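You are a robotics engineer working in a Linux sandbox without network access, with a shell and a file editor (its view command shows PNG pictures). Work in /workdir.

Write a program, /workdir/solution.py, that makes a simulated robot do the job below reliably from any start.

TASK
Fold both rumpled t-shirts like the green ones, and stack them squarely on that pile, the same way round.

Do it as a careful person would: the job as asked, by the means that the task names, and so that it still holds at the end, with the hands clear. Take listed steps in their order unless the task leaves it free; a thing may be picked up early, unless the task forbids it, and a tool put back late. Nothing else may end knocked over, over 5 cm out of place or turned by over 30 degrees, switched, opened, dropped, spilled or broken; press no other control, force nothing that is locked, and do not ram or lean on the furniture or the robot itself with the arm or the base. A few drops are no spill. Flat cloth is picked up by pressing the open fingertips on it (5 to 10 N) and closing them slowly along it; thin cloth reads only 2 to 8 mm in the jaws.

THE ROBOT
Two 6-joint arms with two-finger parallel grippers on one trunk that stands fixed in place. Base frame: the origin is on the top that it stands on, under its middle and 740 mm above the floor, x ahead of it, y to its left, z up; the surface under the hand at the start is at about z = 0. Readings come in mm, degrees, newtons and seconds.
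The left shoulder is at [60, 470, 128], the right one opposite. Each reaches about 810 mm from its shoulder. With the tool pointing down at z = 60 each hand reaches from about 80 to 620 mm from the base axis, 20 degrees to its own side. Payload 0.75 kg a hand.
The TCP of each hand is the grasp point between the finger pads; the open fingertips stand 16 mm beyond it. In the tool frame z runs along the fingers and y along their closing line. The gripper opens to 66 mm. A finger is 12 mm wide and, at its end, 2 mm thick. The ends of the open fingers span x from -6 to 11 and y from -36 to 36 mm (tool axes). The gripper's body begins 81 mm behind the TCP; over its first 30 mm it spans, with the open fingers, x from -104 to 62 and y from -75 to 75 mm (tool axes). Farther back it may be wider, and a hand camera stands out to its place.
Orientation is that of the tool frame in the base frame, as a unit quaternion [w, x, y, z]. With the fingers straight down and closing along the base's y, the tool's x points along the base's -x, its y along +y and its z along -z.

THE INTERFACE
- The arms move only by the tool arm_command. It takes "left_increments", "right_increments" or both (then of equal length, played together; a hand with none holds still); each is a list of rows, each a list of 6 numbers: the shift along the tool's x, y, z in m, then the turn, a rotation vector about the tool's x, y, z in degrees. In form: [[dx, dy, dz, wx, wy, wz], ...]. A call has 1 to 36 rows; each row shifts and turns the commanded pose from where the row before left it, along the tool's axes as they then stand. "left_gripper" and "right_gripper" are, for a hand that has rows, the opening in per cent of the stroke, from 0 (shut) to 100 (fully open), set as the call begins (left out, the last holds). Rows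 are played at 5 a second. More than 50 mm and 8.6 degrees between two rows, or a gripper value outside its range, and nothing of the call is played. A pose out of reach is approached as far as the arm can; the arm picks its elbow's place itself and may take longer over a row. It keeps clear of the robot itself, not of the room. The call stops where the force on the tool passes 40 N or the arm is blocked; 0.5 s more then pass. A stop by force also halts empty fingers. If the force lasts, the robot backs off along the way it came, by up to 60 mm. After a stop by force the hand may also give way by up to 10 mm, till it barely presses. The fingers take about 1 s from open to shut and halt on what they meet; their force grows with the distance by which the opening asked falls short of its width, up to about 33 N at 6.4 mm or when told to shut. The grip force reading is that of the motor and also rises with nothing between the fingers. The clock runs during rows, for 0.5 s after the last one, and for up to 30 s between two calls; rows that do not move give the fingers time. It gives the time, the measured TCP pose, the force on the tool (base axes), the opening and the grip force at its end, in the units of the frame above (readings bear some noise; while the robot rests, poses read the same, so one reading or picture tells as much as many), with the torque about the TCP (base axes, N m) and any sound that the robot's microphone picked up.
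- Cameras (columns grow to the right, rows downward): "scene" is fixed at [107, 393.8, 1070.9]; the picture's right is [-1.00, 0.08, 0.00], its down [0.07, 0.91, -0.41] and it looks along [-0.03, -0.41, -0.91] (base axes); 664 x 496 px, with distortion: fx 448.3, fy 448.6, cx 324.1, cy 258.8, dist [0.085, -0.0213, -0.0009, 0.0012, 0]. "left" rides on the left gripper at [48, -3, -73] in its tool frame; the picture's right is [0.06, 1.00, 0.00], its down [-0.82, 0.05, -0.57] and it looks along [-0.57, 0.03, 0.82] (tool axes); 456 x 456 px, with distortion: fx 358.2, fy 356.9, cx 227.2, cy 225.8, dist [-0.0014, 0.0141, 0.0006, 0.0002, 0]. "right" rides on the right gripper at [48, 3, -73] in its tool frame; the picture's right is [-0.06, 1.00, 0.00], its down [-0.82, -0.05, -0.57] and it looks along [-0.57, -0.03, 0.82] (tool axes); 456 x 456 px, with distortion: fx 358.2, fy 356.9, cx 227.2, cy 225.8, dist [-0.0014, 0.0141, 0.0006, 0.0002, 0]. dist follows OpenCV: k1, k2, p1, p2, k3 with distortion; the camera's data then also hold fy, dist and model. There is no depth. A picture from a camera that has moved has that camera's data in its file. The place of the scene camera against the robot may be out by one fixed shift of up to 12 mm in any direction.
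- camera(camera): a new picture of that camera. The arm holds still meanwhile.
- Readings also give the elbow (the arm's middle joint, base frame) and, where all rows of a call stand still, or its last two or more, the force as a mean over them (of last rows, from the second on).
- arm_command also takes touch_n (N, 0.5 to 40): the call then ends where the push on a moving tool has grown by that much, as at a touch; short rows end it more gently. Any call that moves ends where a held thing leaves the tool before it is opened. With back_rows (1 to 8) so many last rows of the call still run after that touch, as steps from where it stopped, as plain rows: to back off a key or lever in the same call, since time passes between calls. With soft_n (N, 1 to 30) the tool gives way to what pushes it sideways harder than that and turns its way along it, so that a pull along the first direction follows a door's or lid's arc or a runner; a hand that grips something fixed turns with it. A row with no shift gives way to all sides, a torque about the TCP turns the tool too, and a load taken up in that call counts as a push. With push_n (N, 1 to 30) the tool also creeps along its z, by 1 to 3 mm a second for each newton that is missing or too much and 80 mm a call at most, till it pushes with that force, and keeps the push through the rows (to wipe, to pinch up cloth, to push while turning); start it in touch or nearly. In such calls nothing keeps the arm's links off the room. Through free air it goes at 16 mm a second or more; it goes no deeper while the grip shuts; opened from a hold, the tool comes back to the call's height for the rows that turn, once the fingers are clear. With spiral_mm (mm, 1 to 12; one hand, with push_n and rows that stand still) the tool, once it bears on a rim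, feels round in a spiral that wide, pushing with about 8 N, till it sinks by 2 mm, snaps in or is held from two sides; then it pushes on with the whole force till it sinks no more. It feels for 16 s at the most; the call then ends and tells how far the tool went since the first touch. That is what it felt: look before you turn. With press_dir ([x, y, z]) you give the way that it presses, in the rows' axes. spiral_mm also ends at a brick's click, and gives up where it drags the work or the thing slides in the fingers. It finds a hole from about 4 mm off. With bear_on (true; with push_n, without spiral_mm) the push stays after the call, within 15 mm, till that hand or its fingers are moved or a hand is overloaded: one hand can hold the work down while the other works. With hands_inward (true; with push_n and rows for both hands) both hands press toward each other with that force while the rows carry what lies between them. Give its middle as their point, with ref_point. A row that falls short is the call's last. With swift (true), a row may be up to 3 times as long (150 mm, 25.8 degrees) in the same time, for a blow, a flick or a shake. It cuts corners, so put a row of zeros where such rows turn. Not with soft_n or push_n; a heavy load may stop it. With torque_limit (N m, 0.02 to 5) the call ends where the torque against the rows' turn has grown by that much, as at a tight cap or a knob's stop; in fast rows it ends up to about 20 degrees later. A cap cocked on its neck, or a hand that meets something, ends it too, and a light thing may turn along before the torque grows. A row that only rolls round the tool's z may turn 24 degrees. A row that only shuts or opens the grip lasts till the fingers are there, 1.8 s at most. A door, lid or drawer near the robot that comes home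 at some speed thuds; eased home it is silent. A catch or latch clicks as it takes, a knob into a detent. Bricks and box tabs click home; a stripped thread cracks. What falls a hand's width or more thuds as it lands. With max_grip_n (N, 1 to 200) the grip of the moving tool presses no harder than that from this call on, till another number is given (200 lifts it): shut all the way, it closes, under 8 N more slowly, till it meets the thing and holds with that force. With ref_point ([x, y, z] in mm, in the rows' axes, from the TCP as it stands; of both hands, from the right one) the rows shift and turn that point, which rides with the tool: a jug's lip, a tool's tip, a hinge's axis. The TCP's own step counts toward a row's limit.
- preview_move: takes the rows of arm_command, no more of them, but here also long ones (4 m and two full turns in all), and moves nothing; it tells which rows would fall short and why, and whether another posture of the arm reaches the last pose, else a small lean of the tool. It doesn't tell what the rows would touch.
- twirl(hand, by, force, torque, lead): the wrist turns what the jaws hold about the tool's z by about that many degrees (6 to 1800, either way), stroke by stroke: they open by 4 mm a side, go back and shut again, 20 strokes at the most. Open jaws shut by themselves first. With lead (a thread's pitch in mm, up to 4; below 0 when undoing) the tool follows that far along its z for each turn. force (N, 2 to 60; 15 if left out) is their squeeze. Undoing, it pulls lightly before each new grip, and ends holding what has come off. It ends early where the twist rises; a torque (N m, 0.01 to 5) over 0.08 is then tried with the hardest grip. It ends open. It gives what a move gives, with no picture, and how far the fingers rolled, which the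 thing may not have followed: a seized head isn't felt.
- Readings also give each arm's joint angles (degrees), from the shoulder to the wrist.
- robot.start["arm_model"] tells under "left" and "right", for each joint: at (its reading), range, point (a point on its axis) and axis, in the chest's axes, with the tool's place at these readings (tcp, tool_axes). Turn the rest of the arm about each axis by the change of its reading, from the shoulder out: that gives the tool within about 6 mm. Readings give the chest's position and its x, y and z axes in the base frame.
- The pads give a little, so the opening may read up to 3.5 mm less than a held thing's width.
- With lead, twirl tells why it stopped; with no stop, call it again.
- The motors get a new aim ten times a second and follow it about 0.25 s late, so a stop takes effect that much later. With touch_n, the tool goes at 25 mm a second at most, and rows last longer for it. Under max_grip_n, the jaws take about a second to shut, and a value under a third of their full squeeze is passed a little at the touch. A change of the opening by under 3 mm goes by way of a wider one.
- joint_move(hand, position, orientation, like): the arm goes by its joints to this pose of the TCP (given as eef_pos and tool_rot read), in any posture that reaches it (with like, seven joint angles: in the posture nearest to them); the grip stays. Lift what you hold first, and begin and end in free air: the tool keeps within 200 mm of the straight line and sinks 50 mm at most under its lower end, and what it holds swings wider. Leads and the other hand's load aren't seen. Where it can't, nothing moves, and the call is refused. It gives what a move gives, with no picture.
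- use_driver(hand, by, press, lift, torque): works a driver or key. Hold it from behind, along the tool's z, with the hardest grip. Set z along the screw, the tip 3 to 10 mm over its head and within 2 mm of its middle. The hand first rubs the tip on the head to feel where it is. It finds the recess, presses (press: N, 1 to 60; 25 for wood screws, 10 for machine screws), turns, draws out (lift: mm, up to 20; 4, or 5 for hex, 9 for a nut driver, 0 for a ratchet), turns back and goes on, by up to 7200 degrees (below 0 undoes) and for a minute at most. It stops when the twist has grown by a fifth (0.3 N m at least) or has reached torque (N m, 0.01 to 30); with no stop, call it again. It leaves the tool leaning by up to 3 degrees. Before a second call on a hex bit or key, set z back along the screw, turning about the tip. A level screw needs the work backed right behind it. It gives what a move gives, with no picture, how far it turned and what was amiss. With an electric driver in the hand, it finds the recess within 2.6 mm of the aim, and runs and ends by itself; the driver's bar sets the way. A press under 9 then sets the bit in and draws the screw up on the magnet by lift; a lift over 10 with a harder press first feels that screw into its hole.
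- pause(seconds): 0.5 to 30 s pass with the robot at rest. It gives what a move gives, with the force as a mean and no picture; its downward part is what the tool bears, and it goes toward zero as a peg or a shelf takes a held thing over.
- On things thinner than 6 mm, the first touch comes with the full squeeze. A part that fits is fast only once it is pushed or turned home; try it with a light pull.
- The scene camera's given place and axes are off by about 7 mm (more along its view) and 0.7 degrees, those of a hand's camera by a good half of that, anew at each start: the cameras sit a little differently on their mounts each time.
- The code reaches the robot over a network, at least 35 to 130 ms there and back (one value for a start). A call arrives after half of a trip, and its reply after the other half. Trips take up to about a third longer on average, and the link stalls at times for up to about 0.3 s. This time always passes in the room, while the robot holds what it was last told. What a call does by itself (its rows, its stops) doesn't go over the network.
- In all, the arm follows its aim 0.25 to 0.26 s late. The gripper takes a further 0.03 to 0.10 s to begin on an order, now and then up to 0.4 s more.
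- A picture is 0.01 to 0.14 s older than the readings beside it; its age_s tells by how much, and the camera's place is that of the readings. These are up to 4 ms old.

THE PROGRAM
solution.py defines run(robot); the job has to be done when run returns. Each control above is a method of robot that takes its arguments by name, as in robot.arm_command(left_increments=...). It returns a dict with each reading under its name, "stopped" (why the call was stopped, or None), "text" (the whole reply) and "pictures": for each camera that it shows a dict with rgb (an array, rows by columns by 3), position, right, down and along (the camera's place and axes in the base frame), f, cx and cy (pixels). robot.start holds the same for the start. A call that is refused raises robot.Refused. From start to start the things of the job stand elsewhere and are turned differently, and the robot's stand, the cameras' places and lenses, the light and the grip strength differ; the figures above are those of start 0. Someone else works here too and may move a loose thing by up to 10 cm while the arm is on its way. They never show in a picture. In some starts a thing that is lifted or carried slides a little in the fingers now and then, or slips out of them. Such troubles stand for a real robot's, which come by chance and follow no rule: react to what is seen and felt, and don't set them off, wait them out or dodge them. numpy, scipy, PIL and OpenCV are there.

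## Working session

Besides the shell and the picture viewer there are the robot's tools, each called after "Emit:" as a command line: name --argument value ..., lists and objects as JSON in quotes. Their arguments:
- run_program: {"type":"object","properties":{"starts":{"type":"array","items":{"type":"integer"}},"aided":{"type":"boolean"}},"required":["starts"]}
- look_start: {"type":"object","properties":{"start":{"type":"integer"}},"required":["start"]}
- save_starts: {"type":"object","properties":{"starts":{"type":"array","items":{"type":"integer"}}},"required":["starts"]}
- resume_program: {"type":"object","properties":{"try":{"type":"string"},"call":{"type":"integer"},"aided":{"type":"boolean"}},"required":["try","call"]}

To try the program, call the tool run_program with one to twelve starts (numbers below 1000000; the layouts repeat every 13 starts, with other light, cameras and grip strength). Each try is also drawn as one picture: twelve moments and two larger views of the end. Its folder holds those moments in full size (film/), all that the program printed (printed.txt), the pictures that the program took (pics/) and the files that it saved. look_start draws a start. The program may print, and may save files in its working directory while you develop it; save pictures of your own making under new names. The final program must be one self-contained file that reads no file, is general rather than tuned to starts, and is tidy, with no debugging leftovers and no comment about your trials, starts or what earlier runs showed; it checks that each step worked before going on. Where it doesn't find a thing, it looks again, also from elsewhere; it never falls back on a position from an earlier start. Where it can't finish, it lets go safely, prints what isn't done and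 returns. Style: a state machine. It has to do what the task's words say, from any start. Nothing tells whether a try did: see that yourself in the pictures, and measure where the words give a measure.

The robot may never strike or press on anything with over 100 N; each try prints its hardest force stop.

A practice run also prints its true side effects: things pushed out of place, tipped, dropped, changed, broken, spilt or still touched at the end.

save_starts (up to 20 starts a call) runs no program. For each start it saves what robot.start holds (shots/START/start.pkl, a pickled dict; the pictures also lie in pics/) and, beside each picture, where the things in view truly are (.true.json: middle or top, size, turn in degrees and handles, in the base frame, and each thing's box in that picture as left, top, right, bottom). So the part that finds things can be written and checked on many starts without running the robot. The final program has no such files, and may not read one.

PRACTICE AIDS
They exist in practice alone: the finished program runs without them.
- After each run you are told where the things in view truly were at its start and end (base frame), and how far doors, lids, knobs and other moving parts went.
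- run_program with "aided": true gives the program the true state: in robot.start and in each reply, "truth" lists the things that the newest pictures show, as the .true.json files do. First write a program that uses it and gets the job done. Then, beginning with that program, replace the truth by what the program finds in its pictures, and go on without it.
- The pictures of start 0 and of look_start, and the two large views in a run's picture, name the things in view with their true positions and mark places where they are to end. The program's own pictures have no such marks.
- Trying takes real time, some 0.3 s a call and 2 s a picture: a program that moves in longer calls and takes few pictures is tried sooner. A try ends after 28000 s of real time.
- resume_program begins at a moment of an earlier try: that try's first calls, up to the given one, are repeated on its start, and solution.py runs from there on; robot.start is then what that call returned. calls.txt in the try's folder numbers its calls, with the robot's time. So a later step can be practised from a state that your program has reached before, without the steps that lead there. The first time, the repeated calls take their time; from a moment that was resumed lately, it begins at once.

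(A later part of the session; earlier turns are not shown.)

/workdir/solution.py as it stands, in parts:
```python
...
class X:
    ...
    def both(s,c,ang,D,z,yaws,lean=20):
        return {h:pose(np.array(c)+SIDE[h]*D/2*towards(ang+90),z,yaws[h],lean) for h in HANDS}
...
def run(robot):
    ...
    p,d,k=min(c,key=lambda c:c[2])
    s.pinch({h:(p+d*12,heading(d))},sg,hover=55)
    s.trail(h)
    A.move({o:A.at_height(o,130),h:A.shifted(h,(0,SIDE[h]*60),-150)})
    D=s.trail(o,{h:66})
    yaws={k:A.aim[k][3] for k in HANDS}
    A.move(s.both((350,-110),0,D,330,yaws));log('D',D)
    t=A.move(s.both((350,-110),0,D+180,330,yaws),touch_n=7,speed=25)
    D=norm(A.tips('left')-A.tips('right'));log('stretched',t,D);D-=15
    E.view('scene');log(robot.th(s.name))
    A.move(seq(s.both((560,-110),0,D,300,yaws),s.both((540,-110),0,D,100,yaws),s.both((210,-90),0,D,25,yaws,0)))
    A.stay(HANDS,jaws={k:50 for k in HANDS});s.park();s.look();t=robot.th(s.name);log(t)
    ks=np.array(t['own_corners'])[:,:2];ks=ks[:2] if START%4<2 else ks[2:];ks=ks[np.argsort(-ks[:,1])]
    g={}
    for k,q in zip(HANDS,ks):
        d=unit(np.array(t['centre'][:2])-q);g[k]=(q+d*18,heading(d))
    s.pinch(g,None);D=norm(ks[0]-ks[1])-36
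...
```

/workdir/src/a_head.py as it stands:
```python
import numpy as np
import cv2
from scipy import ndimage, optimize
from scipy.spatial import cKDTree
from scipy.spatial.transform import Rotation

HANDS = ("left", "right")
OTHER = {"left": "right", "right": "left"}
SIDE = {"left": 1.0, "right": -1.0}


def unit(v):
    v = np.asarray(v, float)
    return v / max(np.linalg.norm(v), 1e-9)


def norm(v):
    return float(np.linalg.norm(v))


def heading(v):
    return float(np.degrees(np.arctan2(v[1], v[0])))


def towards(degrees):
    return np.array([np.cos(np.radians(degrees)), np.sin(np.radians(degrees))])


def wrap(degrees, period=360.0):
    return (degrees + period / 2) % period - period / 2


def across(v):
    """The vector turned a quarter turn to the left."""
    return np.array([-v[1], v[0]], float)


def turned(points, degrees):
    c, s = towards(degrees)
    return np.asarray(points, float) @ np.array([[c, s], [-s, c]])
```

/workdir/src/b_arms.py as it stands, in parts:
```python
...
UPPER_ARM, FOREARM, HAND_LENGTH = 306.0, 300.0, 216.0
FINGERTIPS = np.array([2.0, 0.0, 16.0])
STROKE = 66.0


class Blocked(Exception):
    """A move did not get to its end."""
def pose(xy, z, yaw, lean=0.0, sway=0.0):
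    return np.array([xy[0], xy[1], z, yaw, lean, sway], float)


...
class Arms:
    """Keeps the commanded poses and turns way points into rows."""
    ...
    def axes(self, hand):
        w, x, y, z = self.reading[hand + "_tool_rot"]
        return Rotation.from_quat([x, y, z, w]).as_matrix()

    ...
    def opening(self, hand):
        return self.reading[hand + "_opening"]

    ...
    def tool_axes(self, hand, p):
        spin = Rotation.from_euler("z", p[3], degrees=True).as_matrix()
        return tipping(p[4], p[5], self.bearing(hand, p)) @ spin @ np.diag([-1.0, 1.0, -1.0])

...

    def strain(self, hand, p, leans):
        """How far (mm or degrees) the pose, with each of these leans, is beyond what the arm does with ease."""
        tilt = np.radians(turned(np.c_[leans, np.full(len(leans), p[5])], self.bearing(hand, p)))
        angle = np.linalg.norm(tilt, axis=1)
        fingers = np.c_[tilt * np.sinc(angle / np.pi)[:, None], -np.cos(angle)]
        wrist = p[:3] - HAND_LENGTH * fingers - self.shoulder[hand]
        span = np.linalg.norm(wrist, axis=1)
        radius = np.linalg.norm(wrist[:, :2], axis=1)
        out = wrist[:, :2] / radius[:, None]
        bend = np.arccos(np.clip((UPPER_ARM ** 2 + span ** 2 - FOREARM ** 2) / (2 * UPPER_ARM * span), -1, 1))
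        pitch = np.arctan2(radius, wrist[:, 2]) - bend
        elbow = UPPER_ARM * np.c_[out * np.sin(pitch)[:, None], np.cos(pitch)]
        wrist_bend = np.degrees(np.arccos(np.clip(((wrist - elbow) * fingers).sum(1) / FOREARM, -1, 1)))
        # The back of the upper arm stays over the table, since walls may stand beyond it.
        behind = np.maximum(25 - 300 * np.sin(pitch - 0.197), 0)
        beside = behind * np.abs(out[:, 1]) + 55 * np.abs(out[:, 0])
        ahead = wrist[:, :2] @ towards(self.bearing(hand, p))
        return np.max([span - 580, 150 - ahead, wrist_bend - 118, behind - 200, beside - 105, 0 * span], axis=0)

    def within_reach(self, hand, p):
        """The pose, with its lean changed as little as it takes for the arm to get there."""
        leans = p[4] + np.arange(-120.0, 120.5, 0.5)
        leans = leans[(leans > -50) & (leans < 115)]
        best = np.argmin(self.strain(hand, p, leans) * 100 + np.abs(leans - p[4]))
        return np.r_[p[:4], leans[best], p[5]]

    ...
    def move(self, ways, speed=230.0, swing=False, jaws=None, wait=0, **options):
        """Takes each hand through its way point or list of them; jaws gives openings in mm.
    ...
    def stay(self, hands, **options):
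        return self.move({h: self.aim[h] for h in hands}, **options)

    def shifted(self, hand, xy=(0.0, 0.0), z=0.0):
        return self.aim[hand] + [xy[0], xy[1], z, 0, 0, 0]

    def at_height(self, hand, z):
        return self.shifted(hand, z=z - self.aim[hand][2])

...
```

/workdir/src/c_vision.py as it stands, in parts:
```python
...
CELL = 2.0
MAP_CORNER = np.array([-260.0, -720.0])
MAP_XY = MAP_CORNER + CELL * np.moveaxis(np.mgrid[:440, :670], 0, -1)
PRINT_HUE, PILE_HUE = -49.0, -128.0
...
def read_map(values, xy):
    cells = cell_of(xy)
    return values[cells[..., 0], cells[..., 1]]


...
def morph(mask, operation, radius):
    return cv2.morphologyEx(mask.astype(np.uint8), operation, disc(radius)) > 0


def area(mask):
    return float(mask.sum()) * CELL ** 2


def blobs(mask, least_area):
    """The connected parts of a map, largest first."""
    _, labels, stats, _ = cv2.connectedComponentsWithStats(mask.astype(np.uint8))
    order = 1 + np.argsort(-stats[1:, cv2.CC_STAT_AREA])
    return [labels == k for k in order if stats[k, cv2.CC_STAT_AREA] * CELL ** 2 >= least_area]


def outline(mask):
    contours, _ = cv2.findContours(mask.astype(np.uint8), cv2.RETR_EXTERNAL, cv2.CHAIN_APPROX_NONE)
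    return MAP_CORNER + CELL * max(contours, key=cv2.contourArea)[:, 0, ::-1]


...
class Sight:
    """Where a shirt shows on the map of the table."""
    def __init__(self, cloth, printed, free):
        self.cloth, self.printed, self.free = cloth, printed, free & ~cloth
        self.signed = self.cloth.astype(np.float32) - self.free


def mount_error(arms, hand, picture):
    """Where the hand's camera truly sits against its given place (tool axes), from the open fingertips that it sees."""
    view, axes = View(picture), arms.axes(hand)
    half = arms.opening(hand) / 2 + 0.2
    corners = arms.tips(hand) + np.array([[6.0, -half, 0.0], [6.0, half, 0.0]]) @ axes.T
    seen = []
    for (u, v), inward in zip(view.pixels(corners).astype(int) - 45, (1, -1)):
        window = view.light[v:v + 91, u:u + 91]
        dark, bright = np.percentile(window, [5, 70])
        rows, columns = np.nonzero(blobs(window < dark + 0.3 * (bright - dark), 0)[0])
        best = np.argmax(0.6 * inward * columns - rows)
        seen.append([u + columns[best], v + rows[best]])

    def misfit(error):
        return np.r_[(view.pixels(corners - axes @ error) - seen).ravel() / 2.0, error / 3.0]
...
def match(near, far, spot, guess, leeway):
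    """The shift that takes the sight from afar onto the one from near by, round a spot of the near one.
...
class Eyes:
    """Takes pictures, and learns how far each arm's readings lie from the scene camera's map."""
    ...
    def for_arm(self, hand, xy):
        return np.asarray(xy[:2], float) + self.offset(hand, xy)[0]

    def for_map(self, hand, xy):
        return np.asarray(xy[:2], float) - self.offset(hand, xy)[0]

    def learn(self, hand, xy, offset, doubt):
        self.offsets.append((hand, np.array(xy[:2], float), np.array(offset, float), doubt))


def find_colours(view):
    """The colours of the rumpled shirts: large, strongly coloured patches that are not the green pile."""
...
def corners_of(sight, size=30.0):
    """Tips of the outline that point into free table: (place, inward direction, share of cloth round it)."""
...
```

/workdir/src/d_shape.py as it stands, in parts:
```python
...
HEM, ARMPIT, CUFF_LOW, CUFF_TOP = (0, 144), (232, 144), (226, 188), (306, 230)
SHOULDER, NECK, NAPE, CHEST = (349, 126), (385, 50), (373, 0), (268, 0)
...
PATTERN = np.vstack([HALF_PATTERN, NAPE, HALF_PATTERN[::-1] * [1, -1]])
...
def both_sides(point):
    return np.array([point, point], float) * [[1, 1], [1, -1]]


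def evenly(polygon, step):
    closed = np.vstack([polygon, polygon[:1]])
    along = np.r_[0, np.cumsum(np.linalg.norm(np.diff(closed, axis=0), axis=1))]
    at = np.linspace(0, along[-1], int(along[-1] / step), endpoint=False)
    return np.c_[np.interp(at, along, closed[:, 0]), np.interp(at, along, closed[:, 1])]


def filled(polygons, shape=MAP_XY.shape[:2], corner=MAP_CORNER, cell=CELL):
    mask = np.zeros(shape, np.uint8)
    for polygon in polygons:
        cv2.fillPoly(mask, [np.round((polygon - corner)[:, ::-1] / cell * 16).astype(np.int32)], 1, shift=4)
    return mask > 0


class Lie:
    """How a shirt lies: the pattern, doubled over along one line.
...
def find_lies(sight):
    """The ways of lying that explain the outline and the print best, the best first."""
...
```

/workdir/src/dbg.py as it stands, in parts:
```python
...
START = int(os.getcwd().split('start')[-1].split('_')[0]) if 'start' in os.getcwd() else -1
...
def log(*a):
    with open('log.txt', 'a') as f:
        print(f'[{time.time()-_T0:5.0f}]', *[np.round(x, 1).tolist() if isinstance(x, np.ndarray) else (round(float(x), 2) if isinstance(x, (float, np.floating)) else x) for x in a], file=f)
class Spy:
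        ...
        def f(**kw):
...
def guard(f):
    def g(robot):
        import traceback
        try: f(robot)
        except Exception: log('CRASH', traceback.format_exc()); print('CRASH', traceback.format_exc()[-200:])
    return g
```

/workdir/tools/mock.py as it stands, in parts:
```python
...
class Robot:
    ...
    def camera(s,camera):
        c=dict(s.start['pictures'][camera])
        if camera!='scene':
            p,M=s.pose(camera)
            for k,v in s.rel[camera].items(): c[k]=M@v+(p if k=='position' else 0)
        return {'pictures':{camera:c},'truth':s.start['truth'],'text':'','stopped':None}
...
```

View /workdir/runs/007_start4/film.png

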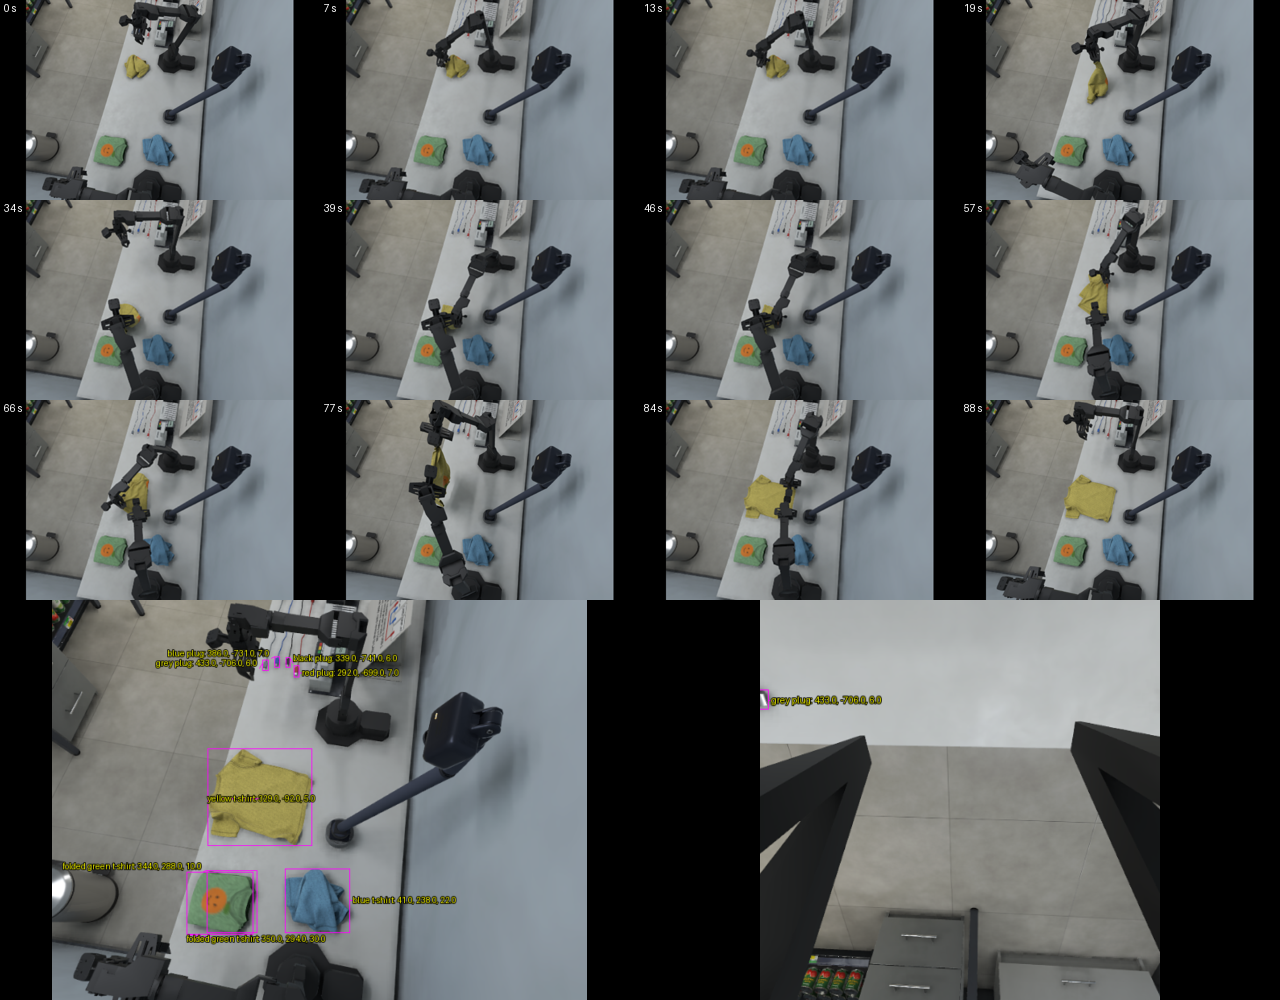

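```bash
cd /workdir && python3 - <<'EOF'
s=open('src/b_arms.py').read()
a=s.index('    def strain(');b=s.index('    def within_reach(')
s=s[:a]+'''    def links(self, hand, p, leans):
        """For the pose with each of these leans: the fingers' direction, and the wrist and elbow from the shoulder."""
        tilt = np.radians(turned(np.c_[leans, np.full(len(leans), p[5])], self.bearing(hand, p)))
        angle = np.linalg.norm(tilt, axis=1)
        fingers = np.c_[tilt * np.sinc(angle / np.pi)[:, None], -np.cos(angle)]
        wrist = p[:3] - HAND_LENGTH * fingers - self.shoulder[hand]
        span = np.linalg.norm(wrist, axis=1)
        radius = np.linalg.norm(wrist[:, :2], axis=1)
        bend = np.arccos(np.clip((UPPER_ARM ** 2 + span ** 2 - FOREARM ** 2) / (2 * UPPER_ARM * span), -1, 1))
        pitch = np.arctan2(radius, wrist[:, 2]) - bend
        return fingers, wrist, UPPER_ARM * np.c_[wrist[:, :2] * (np.sin(pitch) / radius)[:, None], np.cos(pitch)]

    def strain(self, hand, p, leans):
        """How far (mm or degrees) the pose, with each of these leans, is beyond what the arm does with ease."""
        fingers, wrist, elbow = self.links(hand, p, leans)
        out = wrist[:, :2] / np.linalg.norm(wrist[:, :2], axis=1)[:, None]
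        wrist_bend = np.degrees(np.arccos(np.clip(((wrist - elbow) * fingers).sum(1) / FOREARM, -1, 1)))
        # The back of the upper arm stays over the table, since walls may stand beyond it.
        behind = np.maximum(25 - 0.96 * (elbow[:, :2] * out).sum(1) + 0.19 * elbow[:, 2], 0)
        beside = behind * np.abs(out[:, 1]) + 55 * np.abs(out[:, 0])
        ahead = wrist[:, :2] @ towards(self.bearing(hand, p))
        span = np.linalg.norm(wrist, axis=1)
        return np.max([span - 580, 150 - ahead, wrist_bend - 118, behind - 200, beside - 105, 0 * span], axis=0)

    def forearm_roll(self, hand, p):
        fingers, wrist, elbow = (v[0] for v in self.links(hand, p, [p[4]]))
        left = np.r_[across(unit(wrist[:2])), 0.0]
        return abs(heading([fingers @ np.cross(left, unit(wrist - elbow)), fingers @ left]))

    def balls(self, hand, p):
        """The arm in this pose as a row of balls: x, y, z and radius."""
        _, wrist, elbow = (v[0] for v in self.links(hand, p, [p[4]]))
        arm = self.shoulder[hand] + np.vstack([np.linspace(wrist, elbow, 7), np.linspace(elbow, np.zeros(3), 7)])
        return np.vstack([np.c_[p[:3] + HAND_BALLS[:, :3] @ self.tool_axes(hand, p).T, HAND_BALLS[:, 3]],
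                          np.c_[arm, np.full(len(arm), 42.0)]])

    def clearance(self, poses):
        """The least gap between the arms in these poses, and between them and the trunk."""
        balls = [self.balls(hand, p) for hand, p in poses.items()]
        gaps = [np.min(np.linalg.norm(b[:, :2], axis=1) - b[:, 3] - np.where(b[:, 2] < 50, 52, 22)) for b in balls]
        if len(balls) == 2:
            a, b = balls
            gaps.append(np.min(np.linalg.norm(a[:, None, :3] - b[:, :3], axis=2) - a[:, None, 3] - b[:, 3]))
        return min(gaps)

    def postures(self, hand, xy, closing, care, twists=(-100, 100)):
        """Poses at the table with both fingertips level, best first, each with what speaks against it.

        The jaws should close along the heading closing; care tells how much that matters.
        """
        bearing = self.bearing(hand, xy)
        found = []
        for twist in [0.0, *(wrap(closing + 90 - bearing) + np.arange(-360, 361, 15))]:
            for pitch in range(-40, 61, 10) if twists[0] <= twist <= twists[1] else ():
                p = pose(xy, 22.0, bearing + twist, *(pitch * towards(twist)))
                if self.strain(hand, p, [p[4]])[0] == 0 and (abs(p[5]) < 1 or self.forearm_roll(hand, p) < 50):
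                    awry = wrap(p[3] + 90 - closing, 180.0)
                    found.append((care * awry ** 2 + pitch ** 2 + 0.05 * twist ** 2, p))
        return sorted((f for f in found if self.clearance({hand: f[1]}) > 5), key=lambda f: f[0])

    def best_postures(self, options):
        """Of each hand's postures, those that go best together, with their cost; None if none do."""
        for choice in sorted(itertools.product(*options.values()), key=lambda c: sum(f[0] for f in c))[:3000]:
            poses = {hand: f[1] for hand, f in zip(options, choice)}
            if len(poses) == 1 or self.clearance(poses) > 12:
                return poses, sum(f[0] for f in choice)
        return None, np.inf

'''+s[b:]
s=s.replace("STROKE = 66.0\n","""STROKE = 66.0
HAND_BALLS = np.array([[0, 0, -15, 22], [0, 0, -55, 35], [0, 55, -112, 26], [0, -55, -112, 26], [-82, 0, -115, 28],
                       [-45, 0, -115, 35], [45, 0, -100, 30], [0, 0, -125, 50], [0, 0, -175, 45]], float)
""")
open('src/b_arms.py','w').write(s)
s=open('src/a_head.py').read()
s=s.replace("import numpy as np\nimport cv2\n","import itertools\n\nimport cv2\nimport numpy as np\n").replace("from scipy.spatial import cKDTree\n","")
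open('src/a_head.py','w').write(s)
s=open('src/c_vision.py').read()
s=s.replace('''        self.signed = self.cloth.astype(np.float32) - self.free
''','''        self.signed = self.cloth.astype(np.float32) - self.free

    def main_part(self):
        cloth = (blobs(self.cloth, 0) or [self.cloth])[0]
        return Sight(cloth, self.printed & cloth, self.free)

    def hidden_share(self):
        """How much of the outline may be the edge of something in the way, or of the picture."""
        if area(self.cloth) < 3000:
            return 1.0
        unknown = morph(~self.cloth & ~self.free, cv2.MORPH_OPEN, 8)
        return float(np.mean(read_map(morph(unknown, cv2.MORPH_DILATE, 6), outline(self.cloth))))

    def differs_from(self, other):
        changed = (self.cloth & other.free) | (other.cloth & self.free)
        return area(morph(changed, cv2.MORPH_OPEN, 6)) > 1500
''')
open('src/c_vision.py','w').write(s)
s=open('src/d_shape.py').read()
s+='''

class Frame:
    """Axes on the table."""

    def __init__(self, origin, angle):
        self.origin, self.angle = np.asarray(origin, float), wrap(angle)
        self.ahead, self.aside = towards(angle), towards(angle + 90)

    def place(self, points):
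        return self.origin + turned(points, self.angle)

    def local(self, points):
        return turned(np.asarray(points) - self.origin, -self.angle)


def fit_open(sight):
    """The frame in which the pattern lies best on the cloth, and the share by which the two overlap."""
    cloth = sight.cloth
    beyond = CELL * (ndimage.distance_transform_edt(~cloth) - ndimage.distance_transform_edt(cloth))
    weights = np.where(np.abs(Lie.RIM[:, 1]) > HEM[1] + 5, 0.3, 1.0)

    def misfit(values):
        cells = (Frame(values[:2], values[2]).place(Lie.RIM * values[3:]) - MAP_CORNER) / CELL
        return np.r_[weights * ndimage.map_coordinates(beyond, cells.T, order=1, mode="nearest"), 100 * (values[3:] - 1)]

    fits = []
    for angle in range(0, 360, 45):
        start = np.r_[MAP_XY[cloth].mean(axis=0) - 0.52 * NECK[0] * towards(angle), angle, 1, 1]
        values = optimize.least_squares(misfit, start, loss="soft_l1", f_scale=8, x_scale=[1, 1, 0.3, 0.005, 0.005],
                                        bounds=([-np.inf] * 3 + [0.85, 0.85], [np.inf] * 3 + [1.1, 1.1])).x
        frame = Frame(values[:2], values[2])
        pattern = filled([frame.place(PATTERN)])
        fits.append((frame, area(pattern & cloth) / area(pattern | cloth)))
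    return max(fits, key=lambda fit: fit[1])


class Block:
    """The rectangle that a folded shirt fills, with its length along about the given heading."""

    def __init__(self, mask, angle):
        line = outline(mask)

        def beyond(values):
            return np.max(np.abs(Frame(values[:2], values[2]).local(line)) - values[3:] / 2, axis=1)

        angle += wrap(cv2.minAreaRect(line.astype(np.float32))[2] - angle, 90.0)
        start = np.r_[MAP_XY[mask].mean(axis=0), angle, np.ptp(turned(line, -angle), axis=0) - 10]
        values = optimize.least_squares(beyond, start, loss="soft_l1", f_scale=3).x
        self.frame = Frame(values[:2], values[2])
        self.size = values[3:] + CELL
        self.sticks_out = float(beyond(values).max())
        self.full = area(mask & filled([self.corners()])) / np.prod(self.size)

    def corners(self):
        return self.frame.place(np.array([[1, 1], [-1, 1], [-1, -1], [1, -1]]) * self.size / 2)


def edge_near(sight, xy, size=40.0):
    """The point of the outline that is nearest to a place, and the direction from there into the cloth."""
    line = outline(sight.cloth)
    point = line[np.argmin(np.linalg.norm(line - xy, axis=1))]
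    points = MAP_XY[sight.cloth]
    return point, unit(points[np.linalg.norm(points - point, axis=1) < size].mean(axis=0) - point)
'''
open('src/d_shape.py','w').write(s)
EOF
cat > src/e_hands.py <<'EOF'


# ---------------------------------------------------------------- handling cloth

TRAVEL_HEIGHT = 125.0
PINCH_GAP, PINCH_PUSH = 40.0, 6.0


class Setback(Exception):
    """A step did not work, so the shirt has to be looked at anew."""


class Hands:
    """Looks for cloth, pinches it up, carries it and lets it go. Places are on the map unless they are poses."""

    def __init__(self, robot):
        self.arms = Arms(robot)
        self.eyes = Eyes(robot, self.arms)
        self.camera = np.array(robot.start["pictures"]["scene"]["position"], float)
        self.offset = {h: np.zeros(2) for h in HANDS}

    def rest(self, hand, watched, choice=0):
        """A pose beside the work in which the arm does not hide the watched places from the scene camera."""
        arms = self.arms
        rays = np.c_[watched, np.zeros(len(watched))] - self.camera
        rays /= np.linalg.norm(rays, axis=1)[:, None]
        ranked = []
        for inward in (0, -20, 25, 50, 70):
            bearing = -SIDE[hand] * inward
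            p = pose(arms.shoulder[hand][:2] + 320 * towards(bearing), 260 if inward < 0 else 200, bearing)
            if p[1] < 500:
                balls = arms.balls(hand, p)
                gaps = np.linalg.norm(np.cross((balls[:, :3] - self.camera)[:, None], rays), axis=2) - balls[:, 3:]
                ranked.append((np.mean(gaps.min(axis=0) < 15) + abs(inward) / 1000, p))
        return sorted(ranked, key=lambda r: r[0])[choice % len(ranked)][1]

    def park(self, watched, hands=HANDS, choice=0):
        arms = self.arms
        ways = {h: [arms.at_height(h, max(TRAVEL_HEIGHT, arms.aim[h][2])), self.rest(h, watched, choice)] for h in hands}
        if any(norm(way[-1] - arms.aim[h]) > 1 for h, way in ways.items()):
            arms.move(ways, swing=True, speed=420, swift=True)

    def holds(self, hand):
        return 0.8 < self.arms.opening(hand) < 25

    def carry(self, ways, holding=None, **options):
        """A move after which the hands must still hold their cloth."""
        touched = self.arms.move(ways, **options)
        for hand in ways if holding is None else holding:
            if not self.holds(hand):
                raise Setback(f"the cloth slipped from the {hand} hand")
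        return touched

    def held_at(self, hand):
        return self.arms.tips(hand)[:2] - self.offset[hand]

    def postures(self, grips, care, **limits):
        """The poses for these grips, each a place and the heading along which the jaws close, and their cost."""
        return self.arms.best_postures({h: self.arms.postures(h, self.eyes.for_arm(h, xy), closing, care, **limits)
                                        for h, (xy, closing) in grips.items()})

    def locate(self, hand, sight, colour, z):
        """Finds, with the hand's camera, how far its readings lie from the map here."""
        tips = self.arms.tips(hand)[:2]
        guess, doubt = self.eyes.offset(hand, tips)
        offset, agreement = match(self.eyes.view(hand).sight(colour, z), sight, tips, guess, doubt + 6)
        log('match', hand, tips, 'guess', guess, 'got', offset, agreement)
        if agreement > 0.88 and norm(offset - guess) < 3 * doubt + 15:
            self.eyes.learn(hand, tips, offset, 5.0)
            return offset
        return guess

    def pinch(self, grips, sight, colour, care=1.0, thickness=4.0, hover=32.0, gap=PINCH_GAP, follow=None, **limits):
        """Presses the open fingertips on the cloth at each grip and closes them, moving by follow meanwhile."""
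        arms = self.arms
        poses, _ = self.postures(grips, care, **limits)
        if not poses:
            raise Setback("the hands cannot get at the cloth")
        log('pinch', {h: np.round(p).tolist() for h, p in poses.items()}, arms.clearance(poses))
        ways = {}
        for h, p in poses.items():
            ways[h] = [arms.at_height(h, max(TRAVEL_HEIGHT, arms.aim[h][2])), pose(p, TRAVEL_HEIGHT, *p[3:]),
                       pose(p, hover + 45, *p[3:]), pose(p, hover + 15, *p[3:]), pose(p, hover, *p[3:])]
        arms.move(ways, swing=True, speed=380, swift=True, jaws={h: gap for h in grips})
        if self.eyes.view("scene").sight(colour, thickness).differs_from(sight):
            log('MOVED?')
        for h in grips:
            self.offset[h] = self.locate(h, sight, colour, thickness)
        for h, (xy, _) in grips.items():
            step = xy - self.held_at(h)
            ways[h] = [arms.shifted(h, step, -5), arms.shifted(h, step, thickness + 8 - arms.tips(h)[2])]
        arms.move(ways, speed=120)
        misses = {h: xy - self.held_at(h) for h, (xy, _) in grips.items()}
        arms.move({h: arms.shifted(h, np.clip(miss, -6, 6)) for h, miss in misses.items()}, wait=3, push_n=PINCH_PUSH)
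        for h in grips:
            log('contact', h, 'miss', grips[h][0] - self.held_at(h), 'z', arms.tips(h)[2], 'rematch', match(self.eyes.view(h).sight(colour, arms.tips(h)[2] + 2), sight, arms.tips(h)[:2], self.offset[h], 10.0)[0] - self.offset[h])
        shift = np.zeros(2) if follow is None else follow
        arms.move({h: arms.shifted(h, shift) for h in grips}, speed=12, jaws={h: 0 for h in grips}, push_n=PINCH_PUSH)
        for h in grips:
            fingers = arms.axes(h)[:, 2]
            crept = np.r_[fingers * (fingers @ (arms.tips(h) - arms.sent[h][:3]) + 1.5), 0, 0, 0]
            arms.sent[h], arms.aim[h] = arms.sent[h] + crept, arms.aim[h] + crept
            log('pinched', h, 'miss', grips[h][0] + shift - self.held_at(h), arms.tips(h)[2], arms.opening(h))
        for h in grips:
            if not self.holds(h):
                raise Setback(f"the {h} hand caught no cloth")

    def settle(self, hands):
        """Makes up for what the soft joints have left of the last move."""
        arms = self.arms
        misses = {h: np.clip(arms.aim[h][:3] - arms.tips(h), -10, 10) for h in hands}
        if max(map(norm, misses.values())) > 3:
            self.carry({h: arms.shifted(h, miss, miss[2]) for h, miss in misses.items()})

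    def arc(self, hand, end, rise=0.72):
        """Way points that turn the held cloth over like a page, up to the pose end."""
        start = self.arms.aim[hand]
        height = rise * norm(end[:2] - start[:2]) / 2
        return [start + (end - start) * share + [0, 0, height * lift, 0, 0, 0]
                for share, lift in ((0.04, 0.3), (0.15, 0.65), (0.35, 1), (0.65, 1), (0.87, 0.55), (1, 0))]

    def let_go(self, retreats, gap=30.0):
        """Opens the jaws and draws each hand off low in its direction, which brushes the pinched edge flat."""
        arms = self.arms
        steps = ((0, 0), (0, 0), (0, 0), (0.33, 0), (0.67, 0), (1, 2), (1.1, 25), (1.1, 65))
        arms.move({h: [arms.shifted(h, share * way, up) for share, up in steps] for h, way in retreats.items()},
                  jaws={h: gap for h in retreats})
EOF
cat > src/f_job.py <<'EOF'


# ---------------------------------------------------------------- the job

MIDDLE = -58.0
NEAR_LIMIT, BEYOND_EDGE = 92.0, 545.0
WORK_AREA = np.array([[60, 190], [500, 190], [500, -330], [60, -330]], float)
FOLD_LOSS = 3.0


class Shirt:
    def __init__(self, colour, cloth):
        self.colour = colour
        self.last_seen = MAP_XY[cloth][::97]
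        self.stage = "loose"
        self.frame = None


class Job:
    """The state machine: each state does one step and returns the next state."""

    def __init__(self, robot):
        self.robot = robot
        self.hands = Hands(robot)
        self.arms, self.eyes = self.hands.arms, self.hands.eyes
        self.waiting, self.stacked = [], []
        self.shirt = self.sight = self.pile = self.carrier = None
        self.setbacks = self.lays = 0

    # -------- looking

    def look(self, shirt, z=4.0):
        """The shirt as the scene camera sees it, with the arms moved about till they hide none of it."""
        best = None
        for choice in range(4):
            self.hands.park(shirt.last_seen, choice=choice)
            sight = self.eyes.view("scene").sight(shirt.colour, z).main_part()
            log('look', area(sight.cloth), sight.hidden_share())
            if best is None or sight.hidden_share() < best.hidden_share():
                best = sight
            if best.hidden_share() < 0.12 + 0.06 * choice:
                break
        if best.hidden_share() > 0.9:
            raise Setback("a shirt is not to be seen")
        shirt.last_seen = MAP_XY[best.cloth][::97]
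        return best

    def view_pile(self, centre):
        hand = self.carrier
        bearing = self.arms.bearing(hand, centre)
        above = pose(centre + [-15.0, 0.0], 305.0, 0.0, *(-15.0 * towards(-bearing)))
        self.arms.move({hand: [self.arms.at_height(hand, max(150.0, self.arms.aim[hand][2])), above]}, jaws={hand: STROKE})
        return self.eyes.view(hand)

    def survey(self):
        for choice in range(4):
            self.hands.park(evenly(WORK_AREA, 60.0), choice=choice)
            view = self.eyes.view("scene")
            for colour in find_colours(view):
                if all(abs(wrap(heading(colour) - heading(s.colour))) > 25 for s in self.waiting):
                    self.waiting.append(Shirt(colour, view.sight(colour, 20.0).main_part().cloth))
            green = view.sight(0.3 * towards(PILE_HUE), 30.0).main_part().cloth
            if len(self.waiting) >= 2 and area(green) > 2000:
                self.pile_seen = MAP_XY[green].mean(axis=0)
                self.carrier = min(HANDS, key=lambda h: self.arms.radius(h, self.pile_seen))
                self.waiting = sorted(self.waiting[:2], key=lambda s: s.last_seen[:, 0].mean())
                return self.measure_pile
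        raise Setback("the two shirts and the pile are not all to be seen")

    def measure_pile(self):
        """Sees the pile from above, feels its height, and places it exactly by a close look at its print."""
        arms, hand = self.arms, self.carrier
        green = 0.3 * towards(PILE_HUE)
        for _ in range(3):
            view = self.view_pile(self.pile_seen)
            sight = view.sight(green, 35.0).main_part()
            centre = MAP_XY[sight.cloth].mean(axis=0)
            if norm(centre - self.pile_seen) < 20:
                break
            self.pile_seen = centre
        spot = MAP_XY[sight.printed].mean(axis=0) - [20.0, 0.0]
        arms.move({hand: pose(spot, 95.0, 0.0)})
        arms.stay([hand], wait=24, push_n=3)
        self.top = arms.tips(hand)[2]
        arms.aim[hand] = arms.sent[hand] = pose(spot, self.top, 0.0)
        arms.move({hand: arms.shifted(hand, z=28.0)})
        near = self.eyes.view(hand).sight(green, self.top).printed
        sight = view.sight(green, self.top).main_part()
        self.pile_offset = MAP_XY[ndimage.binary_fill_holes(near)].mean(axis=0) - MAP_XY[ndimage.binary_fill_holes(sight.printed)].mean(axis=0)
        cloth = view.sight(green, self.top - 12).main_part().cloth
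        blocks = [Block(cloth, angle) for angle in (0, 90, 180, 270)]
        chest = MAP_XY[sight.printed].mean(axis=0)
        self.pile = max(blocks, key=lambda b: b.size[0] / 2 - b.frame.local(chest)[0])
        log('pile', self.pile.frame.origin, self.pile.frame.angle, self.pile.size, 'top', self.top, 'off', self.pile_offset, 'chest', self.pile.frame.local(chest))
        return self.next_shirt

    def next_shirt(self):
        if not self.waiting or len(self.stacked) >= LIMIT:
            return self.finish
        self.shirt = self.waiting.pop(0)
        return self.make_room

    def make_room(self):
        """Draws a shirt that waits its turn out of the work area."""
        for shirt in self.waiting:
            sight = self.look(shirt, 15.0)
            intruding = MAP_XY[sight.cloth & filled([WORK_AREA])]
            if len(intruding) * CELL ** 2 > 600:
                centre = MAP_XY[sight.cloth].mean(axis=0)
                hand = "left" if centre[1] > MIDDLE else "right"
                self.hands.pinch({hand: (centre, 0.0)}, sight, shirt.colour, care=0.0, thickness=25.0, hover=80.0, gap=55.0)
                goal = np.array([360.0, centre[1] + SIDE[hand] * (np.ptp(intruding[:, 1]) + 30)]) + self.hands.offset[hand]
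                yaw = self.arms.aim[hand][3]
                self.hands.carry({hand: [self.arms.at_height(hand, 55.0), pose(goal, 55.0, yaw), pose(goal, 35.0, yaw)]})
                self.hands.let_go({hand: np.zeros(2)}, gap=55.0)
                shirt.last_seen = shirt.last_seen + goal - centre
                return self.make_room
        return self.assess

    # -------- spreading a shirt out

    def assess(self):
        self.sight = sight = self.look(self.shirt)
        self.shirt.stage = "loose"
        if area(sight.cloth) < 0.42 * area(filled([PATTERN])):
            return self.unfurl
        frame, overlap = fit_open(sight)
        local = frame.local(MAP_XY[sight.cloth])
        widths = [np.ptp(local[np.abs(local[:, 0] - x) < 10, 1]) for x in (40, 120, 200)] if overlap > 0.7 else None
        log('open?', overlap, frame.origin, frame.angle, 'print', area(sight.printed), 'widths', np.array(widths or [0]), 'extent', local.min(0), local.max(0))
        if self.lays >= 5:
            return self.finish
        self.shirt.frame = frame
        if overlap < 0.82 or np.ptp(local[:, 0]) < NECK[0] - 30:
            return self.open_out
        if area(sight.printed) > 500 or abs(wrap(frame.angle, 180.0)) > 20:
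            return self.turn_over
        return self.fold_sleeves

    def unfurl(self):
        """Hangs the shirt from a tip, takes what hung lowest with the other hand, and lays it out between both."""
        arms, hands, colour = self.arms, self.hands, self.shirt.colour
        options = []
        for tip, inward, share in corners_of(self.sight):
            hand = min(HANDS, key=lambda h: arms.radius(h, tip))
            grip = {hand: (tip + 12 * inward, heading(inward) + 90)}
            cramped = max(0, 240 - arms.radius(hand, tip)) + max(0, abs(tip[1]) - 530) + max(0, 170 - norm(tip))
            options.append((share + hands.postures(grip, 0.2)[1] / 10000 + cramped / 200, hand, grip))
        _, hand, grip = min(options, key=lambda o: o[0])
        hands.pinch(grip, self.sight, colour, care=0.2, thickness=6.0, hover=55.0, gap=44.0)
        for turn in range(3):
            other = OTHER[hand]
            self.trail(hand)
            sight = self.eyes.view("scene").sight(colour, 4.0).main_part()
            holder = self.eyes.for_map(hand, arms.tips(hand))
            tips = [c for c in corners_of(sight) if SIDE[hand] * (holder[1] - c[0][1]) > 100]
            if not tips:
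                raise Setback("the shirt's far tip is not to be seen")
            tip, inward, _ = max(tips, key=lambda c: norm(c[0] - holder))
            hands.pinch({other: (tip + 14 * inward, heading(inward) + 90)}, sight, colour, care=0.2, gap=44.0)
            span = norm(arms.tips("left") - arms.tips("right"))
            log('span', span)
            if span > 385 - 60 * turn:
                break
            if turn < 2:
                hands.let_go({hand: np.zeros(2)}, gap=55.0)
            hand = other
        turn = 90 - heading(arms.tips("left") - arms.tips("right"))
        self.lay({h: arms.aim[h][3] + turn for h in HANDS}, span - 10, 300.0, 175.0, MIDDLE + 25, {h: np.zeros(2) for h in HANDS})
        return self.assess

    def trail(self, hand):
        """Lifts the shirt clear of the table and draws it out along it, so that its lowest tip lies farthest off."""
        arms, other = self.arms, OTHER[hand]
        high, low = {"left": ((300, -160), (145, 220)), "right": ((200, 100), (335, -285))}[hand]
        twist = arms.aim[hand][3] - arms.bearing(hand, arms.aim[hand])
        away = self.hands.rest(other, evenly(WORK_AREA, 60.0))
        way = [arms.at_height(hand, 260.0), pose(high, 500.0, arms.bearing(hand, high) + twist, 70.0)]
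        self.hands.carry({hand: way, other: [away, away]}, [hand], swing=True, speed=330, swift=True, wait=1)
        self.hands.carry({hand: pose(low, 120.0, arms.bearing(hand, low) + twist)})

    def lay(self, yaws, span, height, end, middle, retreats):
        """Stretches the shirt between the hands and draws it back over the table's edge, till they are at x = end."""
        arms, hands = self.arms, self.hands

        def abreast(x, y, z, width, lean=20.0):
            places = {h: self.eyes.for_arm(h, (x, y + SIDE[h] * width / 2)) for h in HANDS}
            return {h: pose(places[h], z, yaws[h], lean) for h in HANDS}

        def through(*stations):
            return {h: [station[h] for station in stations] for h in HANDS}

        centre = (arms.aim["left"][:2] + arms.aim["right"][:2]) / 2
        hands.carry(through({h: arms.at_height(h, max(110.0, arms.aim[h][2])) for h in HANDS},
                            abreast(max(centre[0], 300.0), MIDDLE - 20, height, span - 25)))
        hands.carry({h: arms.shifted(h, (0, SIDE[h] * 35)) for h in HANDS}, touch_n=7, speed=25)
        width = norm(self.eyes.for_map("left", arms.tips("left")) - self.eyes.for_map("right", arms.tips("right")))
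        log('stretched', span, width)
        self.eyes.view('scene')
        width -= 4
        hands.carry(through(abreast(BEYOND_EDGE, MIDDLE, height - 50, width), abreast(BEYOND_EDGE - 10, MIDDLE, 110.0, width),
                            abreast(end + 60, middle, 35.0, width, 12.0), abreast(end, middle, 12.0, width, 12.0)))
        hands.let_go(retreats)
        self.shirt.last_seen = evenly(WORK_AREA, 60.0)
        self.lays += 1

    def hold_and_lay(self, points, inward_heading, span, height, end):
        """Takes the shirt by two points of its edge, each with the direction into the cloth, and lays it out."""
        across_it = 90 * (START % 2) if inward_heading > 30 else 0
        choices = []
        for pair in (points, points[::-1]):
            grips = {h: (xy + (14 if across_it else 18) * inward, heading(inward) + across_it) for h, (xy, inward) in zip(HANDS, pair)}
            turn = wrap(heading(pair[0][0] - pair[1][0]) - 90)
            choices.append((self.hands.postures(grips, 0.7)[1] + 0.5 * turn ** 2, grips, pair))
        _, grips, pair = min(choices, key=lambda c: c[0])
        self.hands.pinch(grips, self.sight, self.shirt.colour, care=0.7)
        line = self.arms.tips("left")[:2] - self.arms.tips("right")[:2]
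        yaws = {}
        for h, (_, inward) in zip(HANDS, pair):
            relative = wrap(heading(inward) - heading(-SIDE[h] * line))
            wanted = -SIDE[h] * 90 + np.sign(relative) * (90 - inward_heading)
            yaws[h] = self.arms.aim[h][3] + wrap(wanted - heading(inward))
        log('yaws', yaws)
        self.lay(yaws, span, height, end, MIDDLE, {h: -22 * towards(-SIDE[h] * inward_heading) for h in HANDS})

    def open_out(self):
        """Lays a doubled shirt out again, by its hem if both corners show, or else by what brings them to light."""
        lie = find_lies(self.sight)[0]
        corners = corners_of(self.sight)

        def showing(point):
            near = [c for c in corners if norm(c[0] - lie.place(point)) < 50]
            return min(near, key=lambda c: norm(c[0] - lie.place(point)) + 150 * c[2])[:2] if near else None

        hems, cuffs = [showing(p) for p in both_sides(HEM)], [showing(p) for p in both_sides(CUFF_TOP)]
        log('lie', lie.score, lie.values, 'hems', lie.place(both_sides(HEM)), [h and h[0].tolist() for h in hems], [h and h[0].tolist() for h in cuffs])
        holds = [(hems, 45, 2 * HEM[1] - 45, 410.0, NEAR_LIMIT + 20), (cuffs, 70, 2 * CUFF_TOP[1] - 70, 340.0, 150.0),
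                 ([hems[0], cuffs[0]], 45, 270.0, 400.0, 130.0), ([hems[1], cuffs[1]], 45, 270.0, 400.0, 130.0)]
        for points, *how in holds:
            if lie.score > 0.65 and all(points) and norm(points[0][0] - points[1][0]) > 110:
                self.hold_and_lay(points, *how)
                return self.assess
        return self.unfurl

    def turn_over(self):
        """Takes the open shirt by its far end and lays it out with its other face up."""
        frame = self.shirt.frame
        if frame.ahead[0] > 0:
            points = [edge_near(self.sight, xy) for xy in frame.place(both_sides(SHOULDER))]
            self.hold_and_lay(points, 25, 2 * SHOULDER[1] - 35, 390.0, NEAR_LIMIT + 50)
        else:
            points = [edge_near(self.sight, xy) for xy in frame.place(both_sides(np.add(HEM, (-30, 30))))]
            self.hold_and_lay(points, 45, 2 * HEM[1] - 45, 410.0, NEAR_LIMIT + 20)
        return self.assess

    # -------- folding

    def fold_in(self, spots):
        """Pinches both sides of the shirt and turns one after the other over onto its back."""
        arms, hands, frame = self.arms, self.hands, self.shirt.frame
        spots = dict(zip(HANDS, sorted(spots, key=lambda xy: -xy[1])))
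        hands.pinch({h: (xy, frame.angle + 90) for h, xy in spots.items()}, self.sight, self.shirt.colour, care=3.0)
        for hand in HANDS:
            other = OTHER[hand]
            along, aside = frame.local(hands.held_at(hand))
            crease = np.sign(aside) * (self.pile.size[1] / 2 - 3 + FOLD_LOSS)
            end = pose(frame.place((along, 2 * crease - aside)) + hands.offset[hand], 13.0, *arms.aim[hand][3:])
            ways = {hand: hands.arc(hand, end)}
            if hand == HANDS[0]:
                ways[other] = np.linspace(arms.aim[other], arms.aim[other] + [0, 0, 4, 0, 15, 0], 7)[1:]
            hands.carry(ways, speed=150)
            hands.settle([hand])
            log('folded', hand, along, aside, frame.local(hands.held_at(hand)))
            self.eyes.view('scene')
            hands.let_go({hand: -18 * np.sign(aside) * frame.aside})
            hands.park(self.shirt.last_seen, [hand])

    def fold_sleeves(self):
        frame = self.shirt.frame
        local = frame.local(MAP_XY[morph(self.sight.cloth, cv2.MORPH_ERODE, 16)])
        self.fold_in([frame.place(local[np.argmax(side * local[:, 1] - 0.4 * np.abs(local[:, 0] - 280))]) for side in (1, -1)])
        return self.fold_sides

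    def fold_sides(self):
        self.sight = self.look(self.shirt)
        frame = self.shirt.frame
        local = frame.local(MAP_XY[self.sight.cloth])
        band = local[np.abs(local[:, 0] - 45) < 6, 1]
        log('band', band.min(), band.max(), local.min(0), local.max(0))
        self.fold_in([frame.place((45, band.max() - 15)), frame.place((45, band.min() + 15))])
        return self.fold_in_half

    def fold_in_half(self):
        arms, hands = self.arms, self.hands
        self.sight = self.look(self.shirt, 8.0)
        strip = Block(self.sight.cloth, self.shirt.frame.angle)
        log('strip', strip.frame.origin, strip.frame.angle, strip.size, strip.sticks_out, strip.full)
        self.chest_up = START // 2 % 2 == 0
        frame = Frame(strip.frame.origin, strip.frame.angle + (0 if self.chest_up else 180))
        local = frame.local(MAP_XY[self.sight.cloth])
        crease = (np.percentile(local[:, 0], 0.3) + np.percentile(local[:, 0], 99.7)) / 2
        grips = {}
        for hand in HANDS:
            aside = SIDE[hand] * np.sign(frame.aside[1]) * (strip.size[1] / 2 - 24)
            end = local[np.abs(local[:, 1] - aside) < 5, 0].max()
            grips[hand] = (frame.place((end - 17, aside)), frame.angle)
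        hands.pinch(grips, self.sight, self.shirt.colour, care=1.5, thickness=8.0, follow=-16 * frame.ahead)
        ends = {}
        for hand in HANDS:
            along, aside = frame.local(hands.held_at(hand))
            ends[hand] = frame.place((2 * (crease + FOLD_LOSS) - along, aside)) + hands.offset[hand]
        ways = {}
        for h, xy in ends.items():
            p = arms.aim[h]
            ways[h] = hands.arc(h, pose(xy, 22.0, p[3], *turned(p[4:], arms.bearing(h, p) - arms.bearing(h, xy))))
        log('half', [arms.clearance({h: arms.within_reach(h, ways[h][k]) for h in HANDS}) for k in range(6)], [arms.forearm_roll(h, ways[h][-1]) for h in HANDS])
        hands.carry(ways, speed=170)
        hands.settle(HANDS)
        self.eyes.view('scene')
        hands.let_go({h: -18 * frame.ahead for h in HANDS})
        self.shirt.frame = Frame(frame.origin, frame.angle + 180)
        return self.stack

    # -------- stacking

    def stack(self):
        arms, hands, hand = self.arms, self.hands, self.carrier
        self.sight = self.look(self.shirt, 12.0)
        packet = Block(self.sight.cloth, self.shirt.frame.angle)
        log('packet', packet.frame.origin, packet.frame.angle, packet.size, packet.sticks_out, packet.full)
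        flip = 0 if START // 4 % 3 != 1 else 180
        frame = Frame(packet.frame.origin, packet.frame.angle + flip)
        goal = Frame(self.pile.frame.origin + self.pile_offset, self.pile.frame.angle + flip)
        local = frame.local(MAP_XY[self.sight.cloth])
        spot = frame.place((local[np.abs(local[:, 1]) < 8, 0].max() - 19, 0))
        turn = wrap(goal.angle - frame.angle + (0 if self.chest_up else 180) - 90) + 90
        swing = turn + arms.bearing(hand, spot) - arms.bearing(hand, goal.place((90, 0)))
        twists = (max(-150, -165 - swing), min(150, 165 - swing))
        hands.pinch({hand: (spot, frame.angle)}, self.sight, self.shirt.colour, care=5.0, thickness=12.0, hover=42.0, gap=46.0,
                    follow=-18 * frame.ahead, twists=twists)
        along, aside = frame.local(hands.held_at(hand))
        drop = along + packet.size[0] / 2
        top = self.top + 18 * len(self.stacked)
        start = arms.aim[hand]
        yaw = start[3] + turn
        hands.carry({hand: [arms.shifted(hand, -0.25 * drop * frame.ahead, 0.55 * drop),
                            pose(start[:2] - 0.7 * drop * frame.ahead, top + drop + 35, start[3])]}, speed=150)
        self.eyes.view('scene')
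        hands.carry({hand: pose(goal.place((along - drop - 20, aside)), top + drop + 30, yaw)}, speed=170, wait=2)
        self.eyes.view('scene')
        hands.carry({hand: [pose(goal.place((along - back * drop, aside)), top + up, yaw)
                            for back, up in ((0.7, 0.82 * drop), (0.3, 0.45 * drop), (0.0, 16.0))]}, speed=100)
        hands.settle([hand])
        self.eyes.view('scene'); self.eyes.view(hand)
        hands.let_go({hand: 25 * goal.ahead}, gap=40.0)
        return self.check_stack

    def check_stack(self):
        view = self.view_pile(self.pile_seen)
        block = Block(view.sight(self.shirt.colour, self.top + 18 * len(self.stacked) + 8).main_part().cloth, self.pile.frame.angle)
        log('stacked', self.pile.frame.local(block.frame.origin), wrap(block.frame.angle - self.pile.frame.angle), block.size, block.sticks_out, block.full)
        self.stacked.append(self.shirt)
        return self.next_shirt

    # -------- ending

    def recover(self, why):
        log('SETBACK', repr(why))
        self.eyes.view('scene')
        self.setbacks += 1
        self.arms.stay(HANDS, jaws={h: STROKE for h in HANDS})
        return self.finish if self.setbacks > 2 or self.shirt is None else self.assess

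    def finish(self):
        self.hands.park(np.vstack([evenly(WORK_AREA, 100.0), evenly(self.pile.corners(), 30.0)]))
        self.eyes.view('scene')
        return None


def run(robot):
    robot = Spy(robot)
    job = Job(robot)
    state = job.survey
    while state:
        log('STATE', state.__name__)
        try:
            state = state()
        except (Blocked, Setback, robot.Refused) as why:
            state = job.recover(why)
        if robot.last['clock'] > MAXCLOCK and state and state != job.finish:
            state = job.finish
EOF
cat > tools/mk.sh <<'EOF'
cd /workdir; cat src/a_head.py src/b_arms.py src/c_vision.py src/d_shape.py src/dbg.py src/e_hands.py src/f_job.py > solution.py; echo "$1" >> solution.py; echo 'run=guard(run)' >> solution.py
EOF
sh tools/mk.sh 'LIMIT=1;MAXCLOCK=300'
```

```text
(no output)
```

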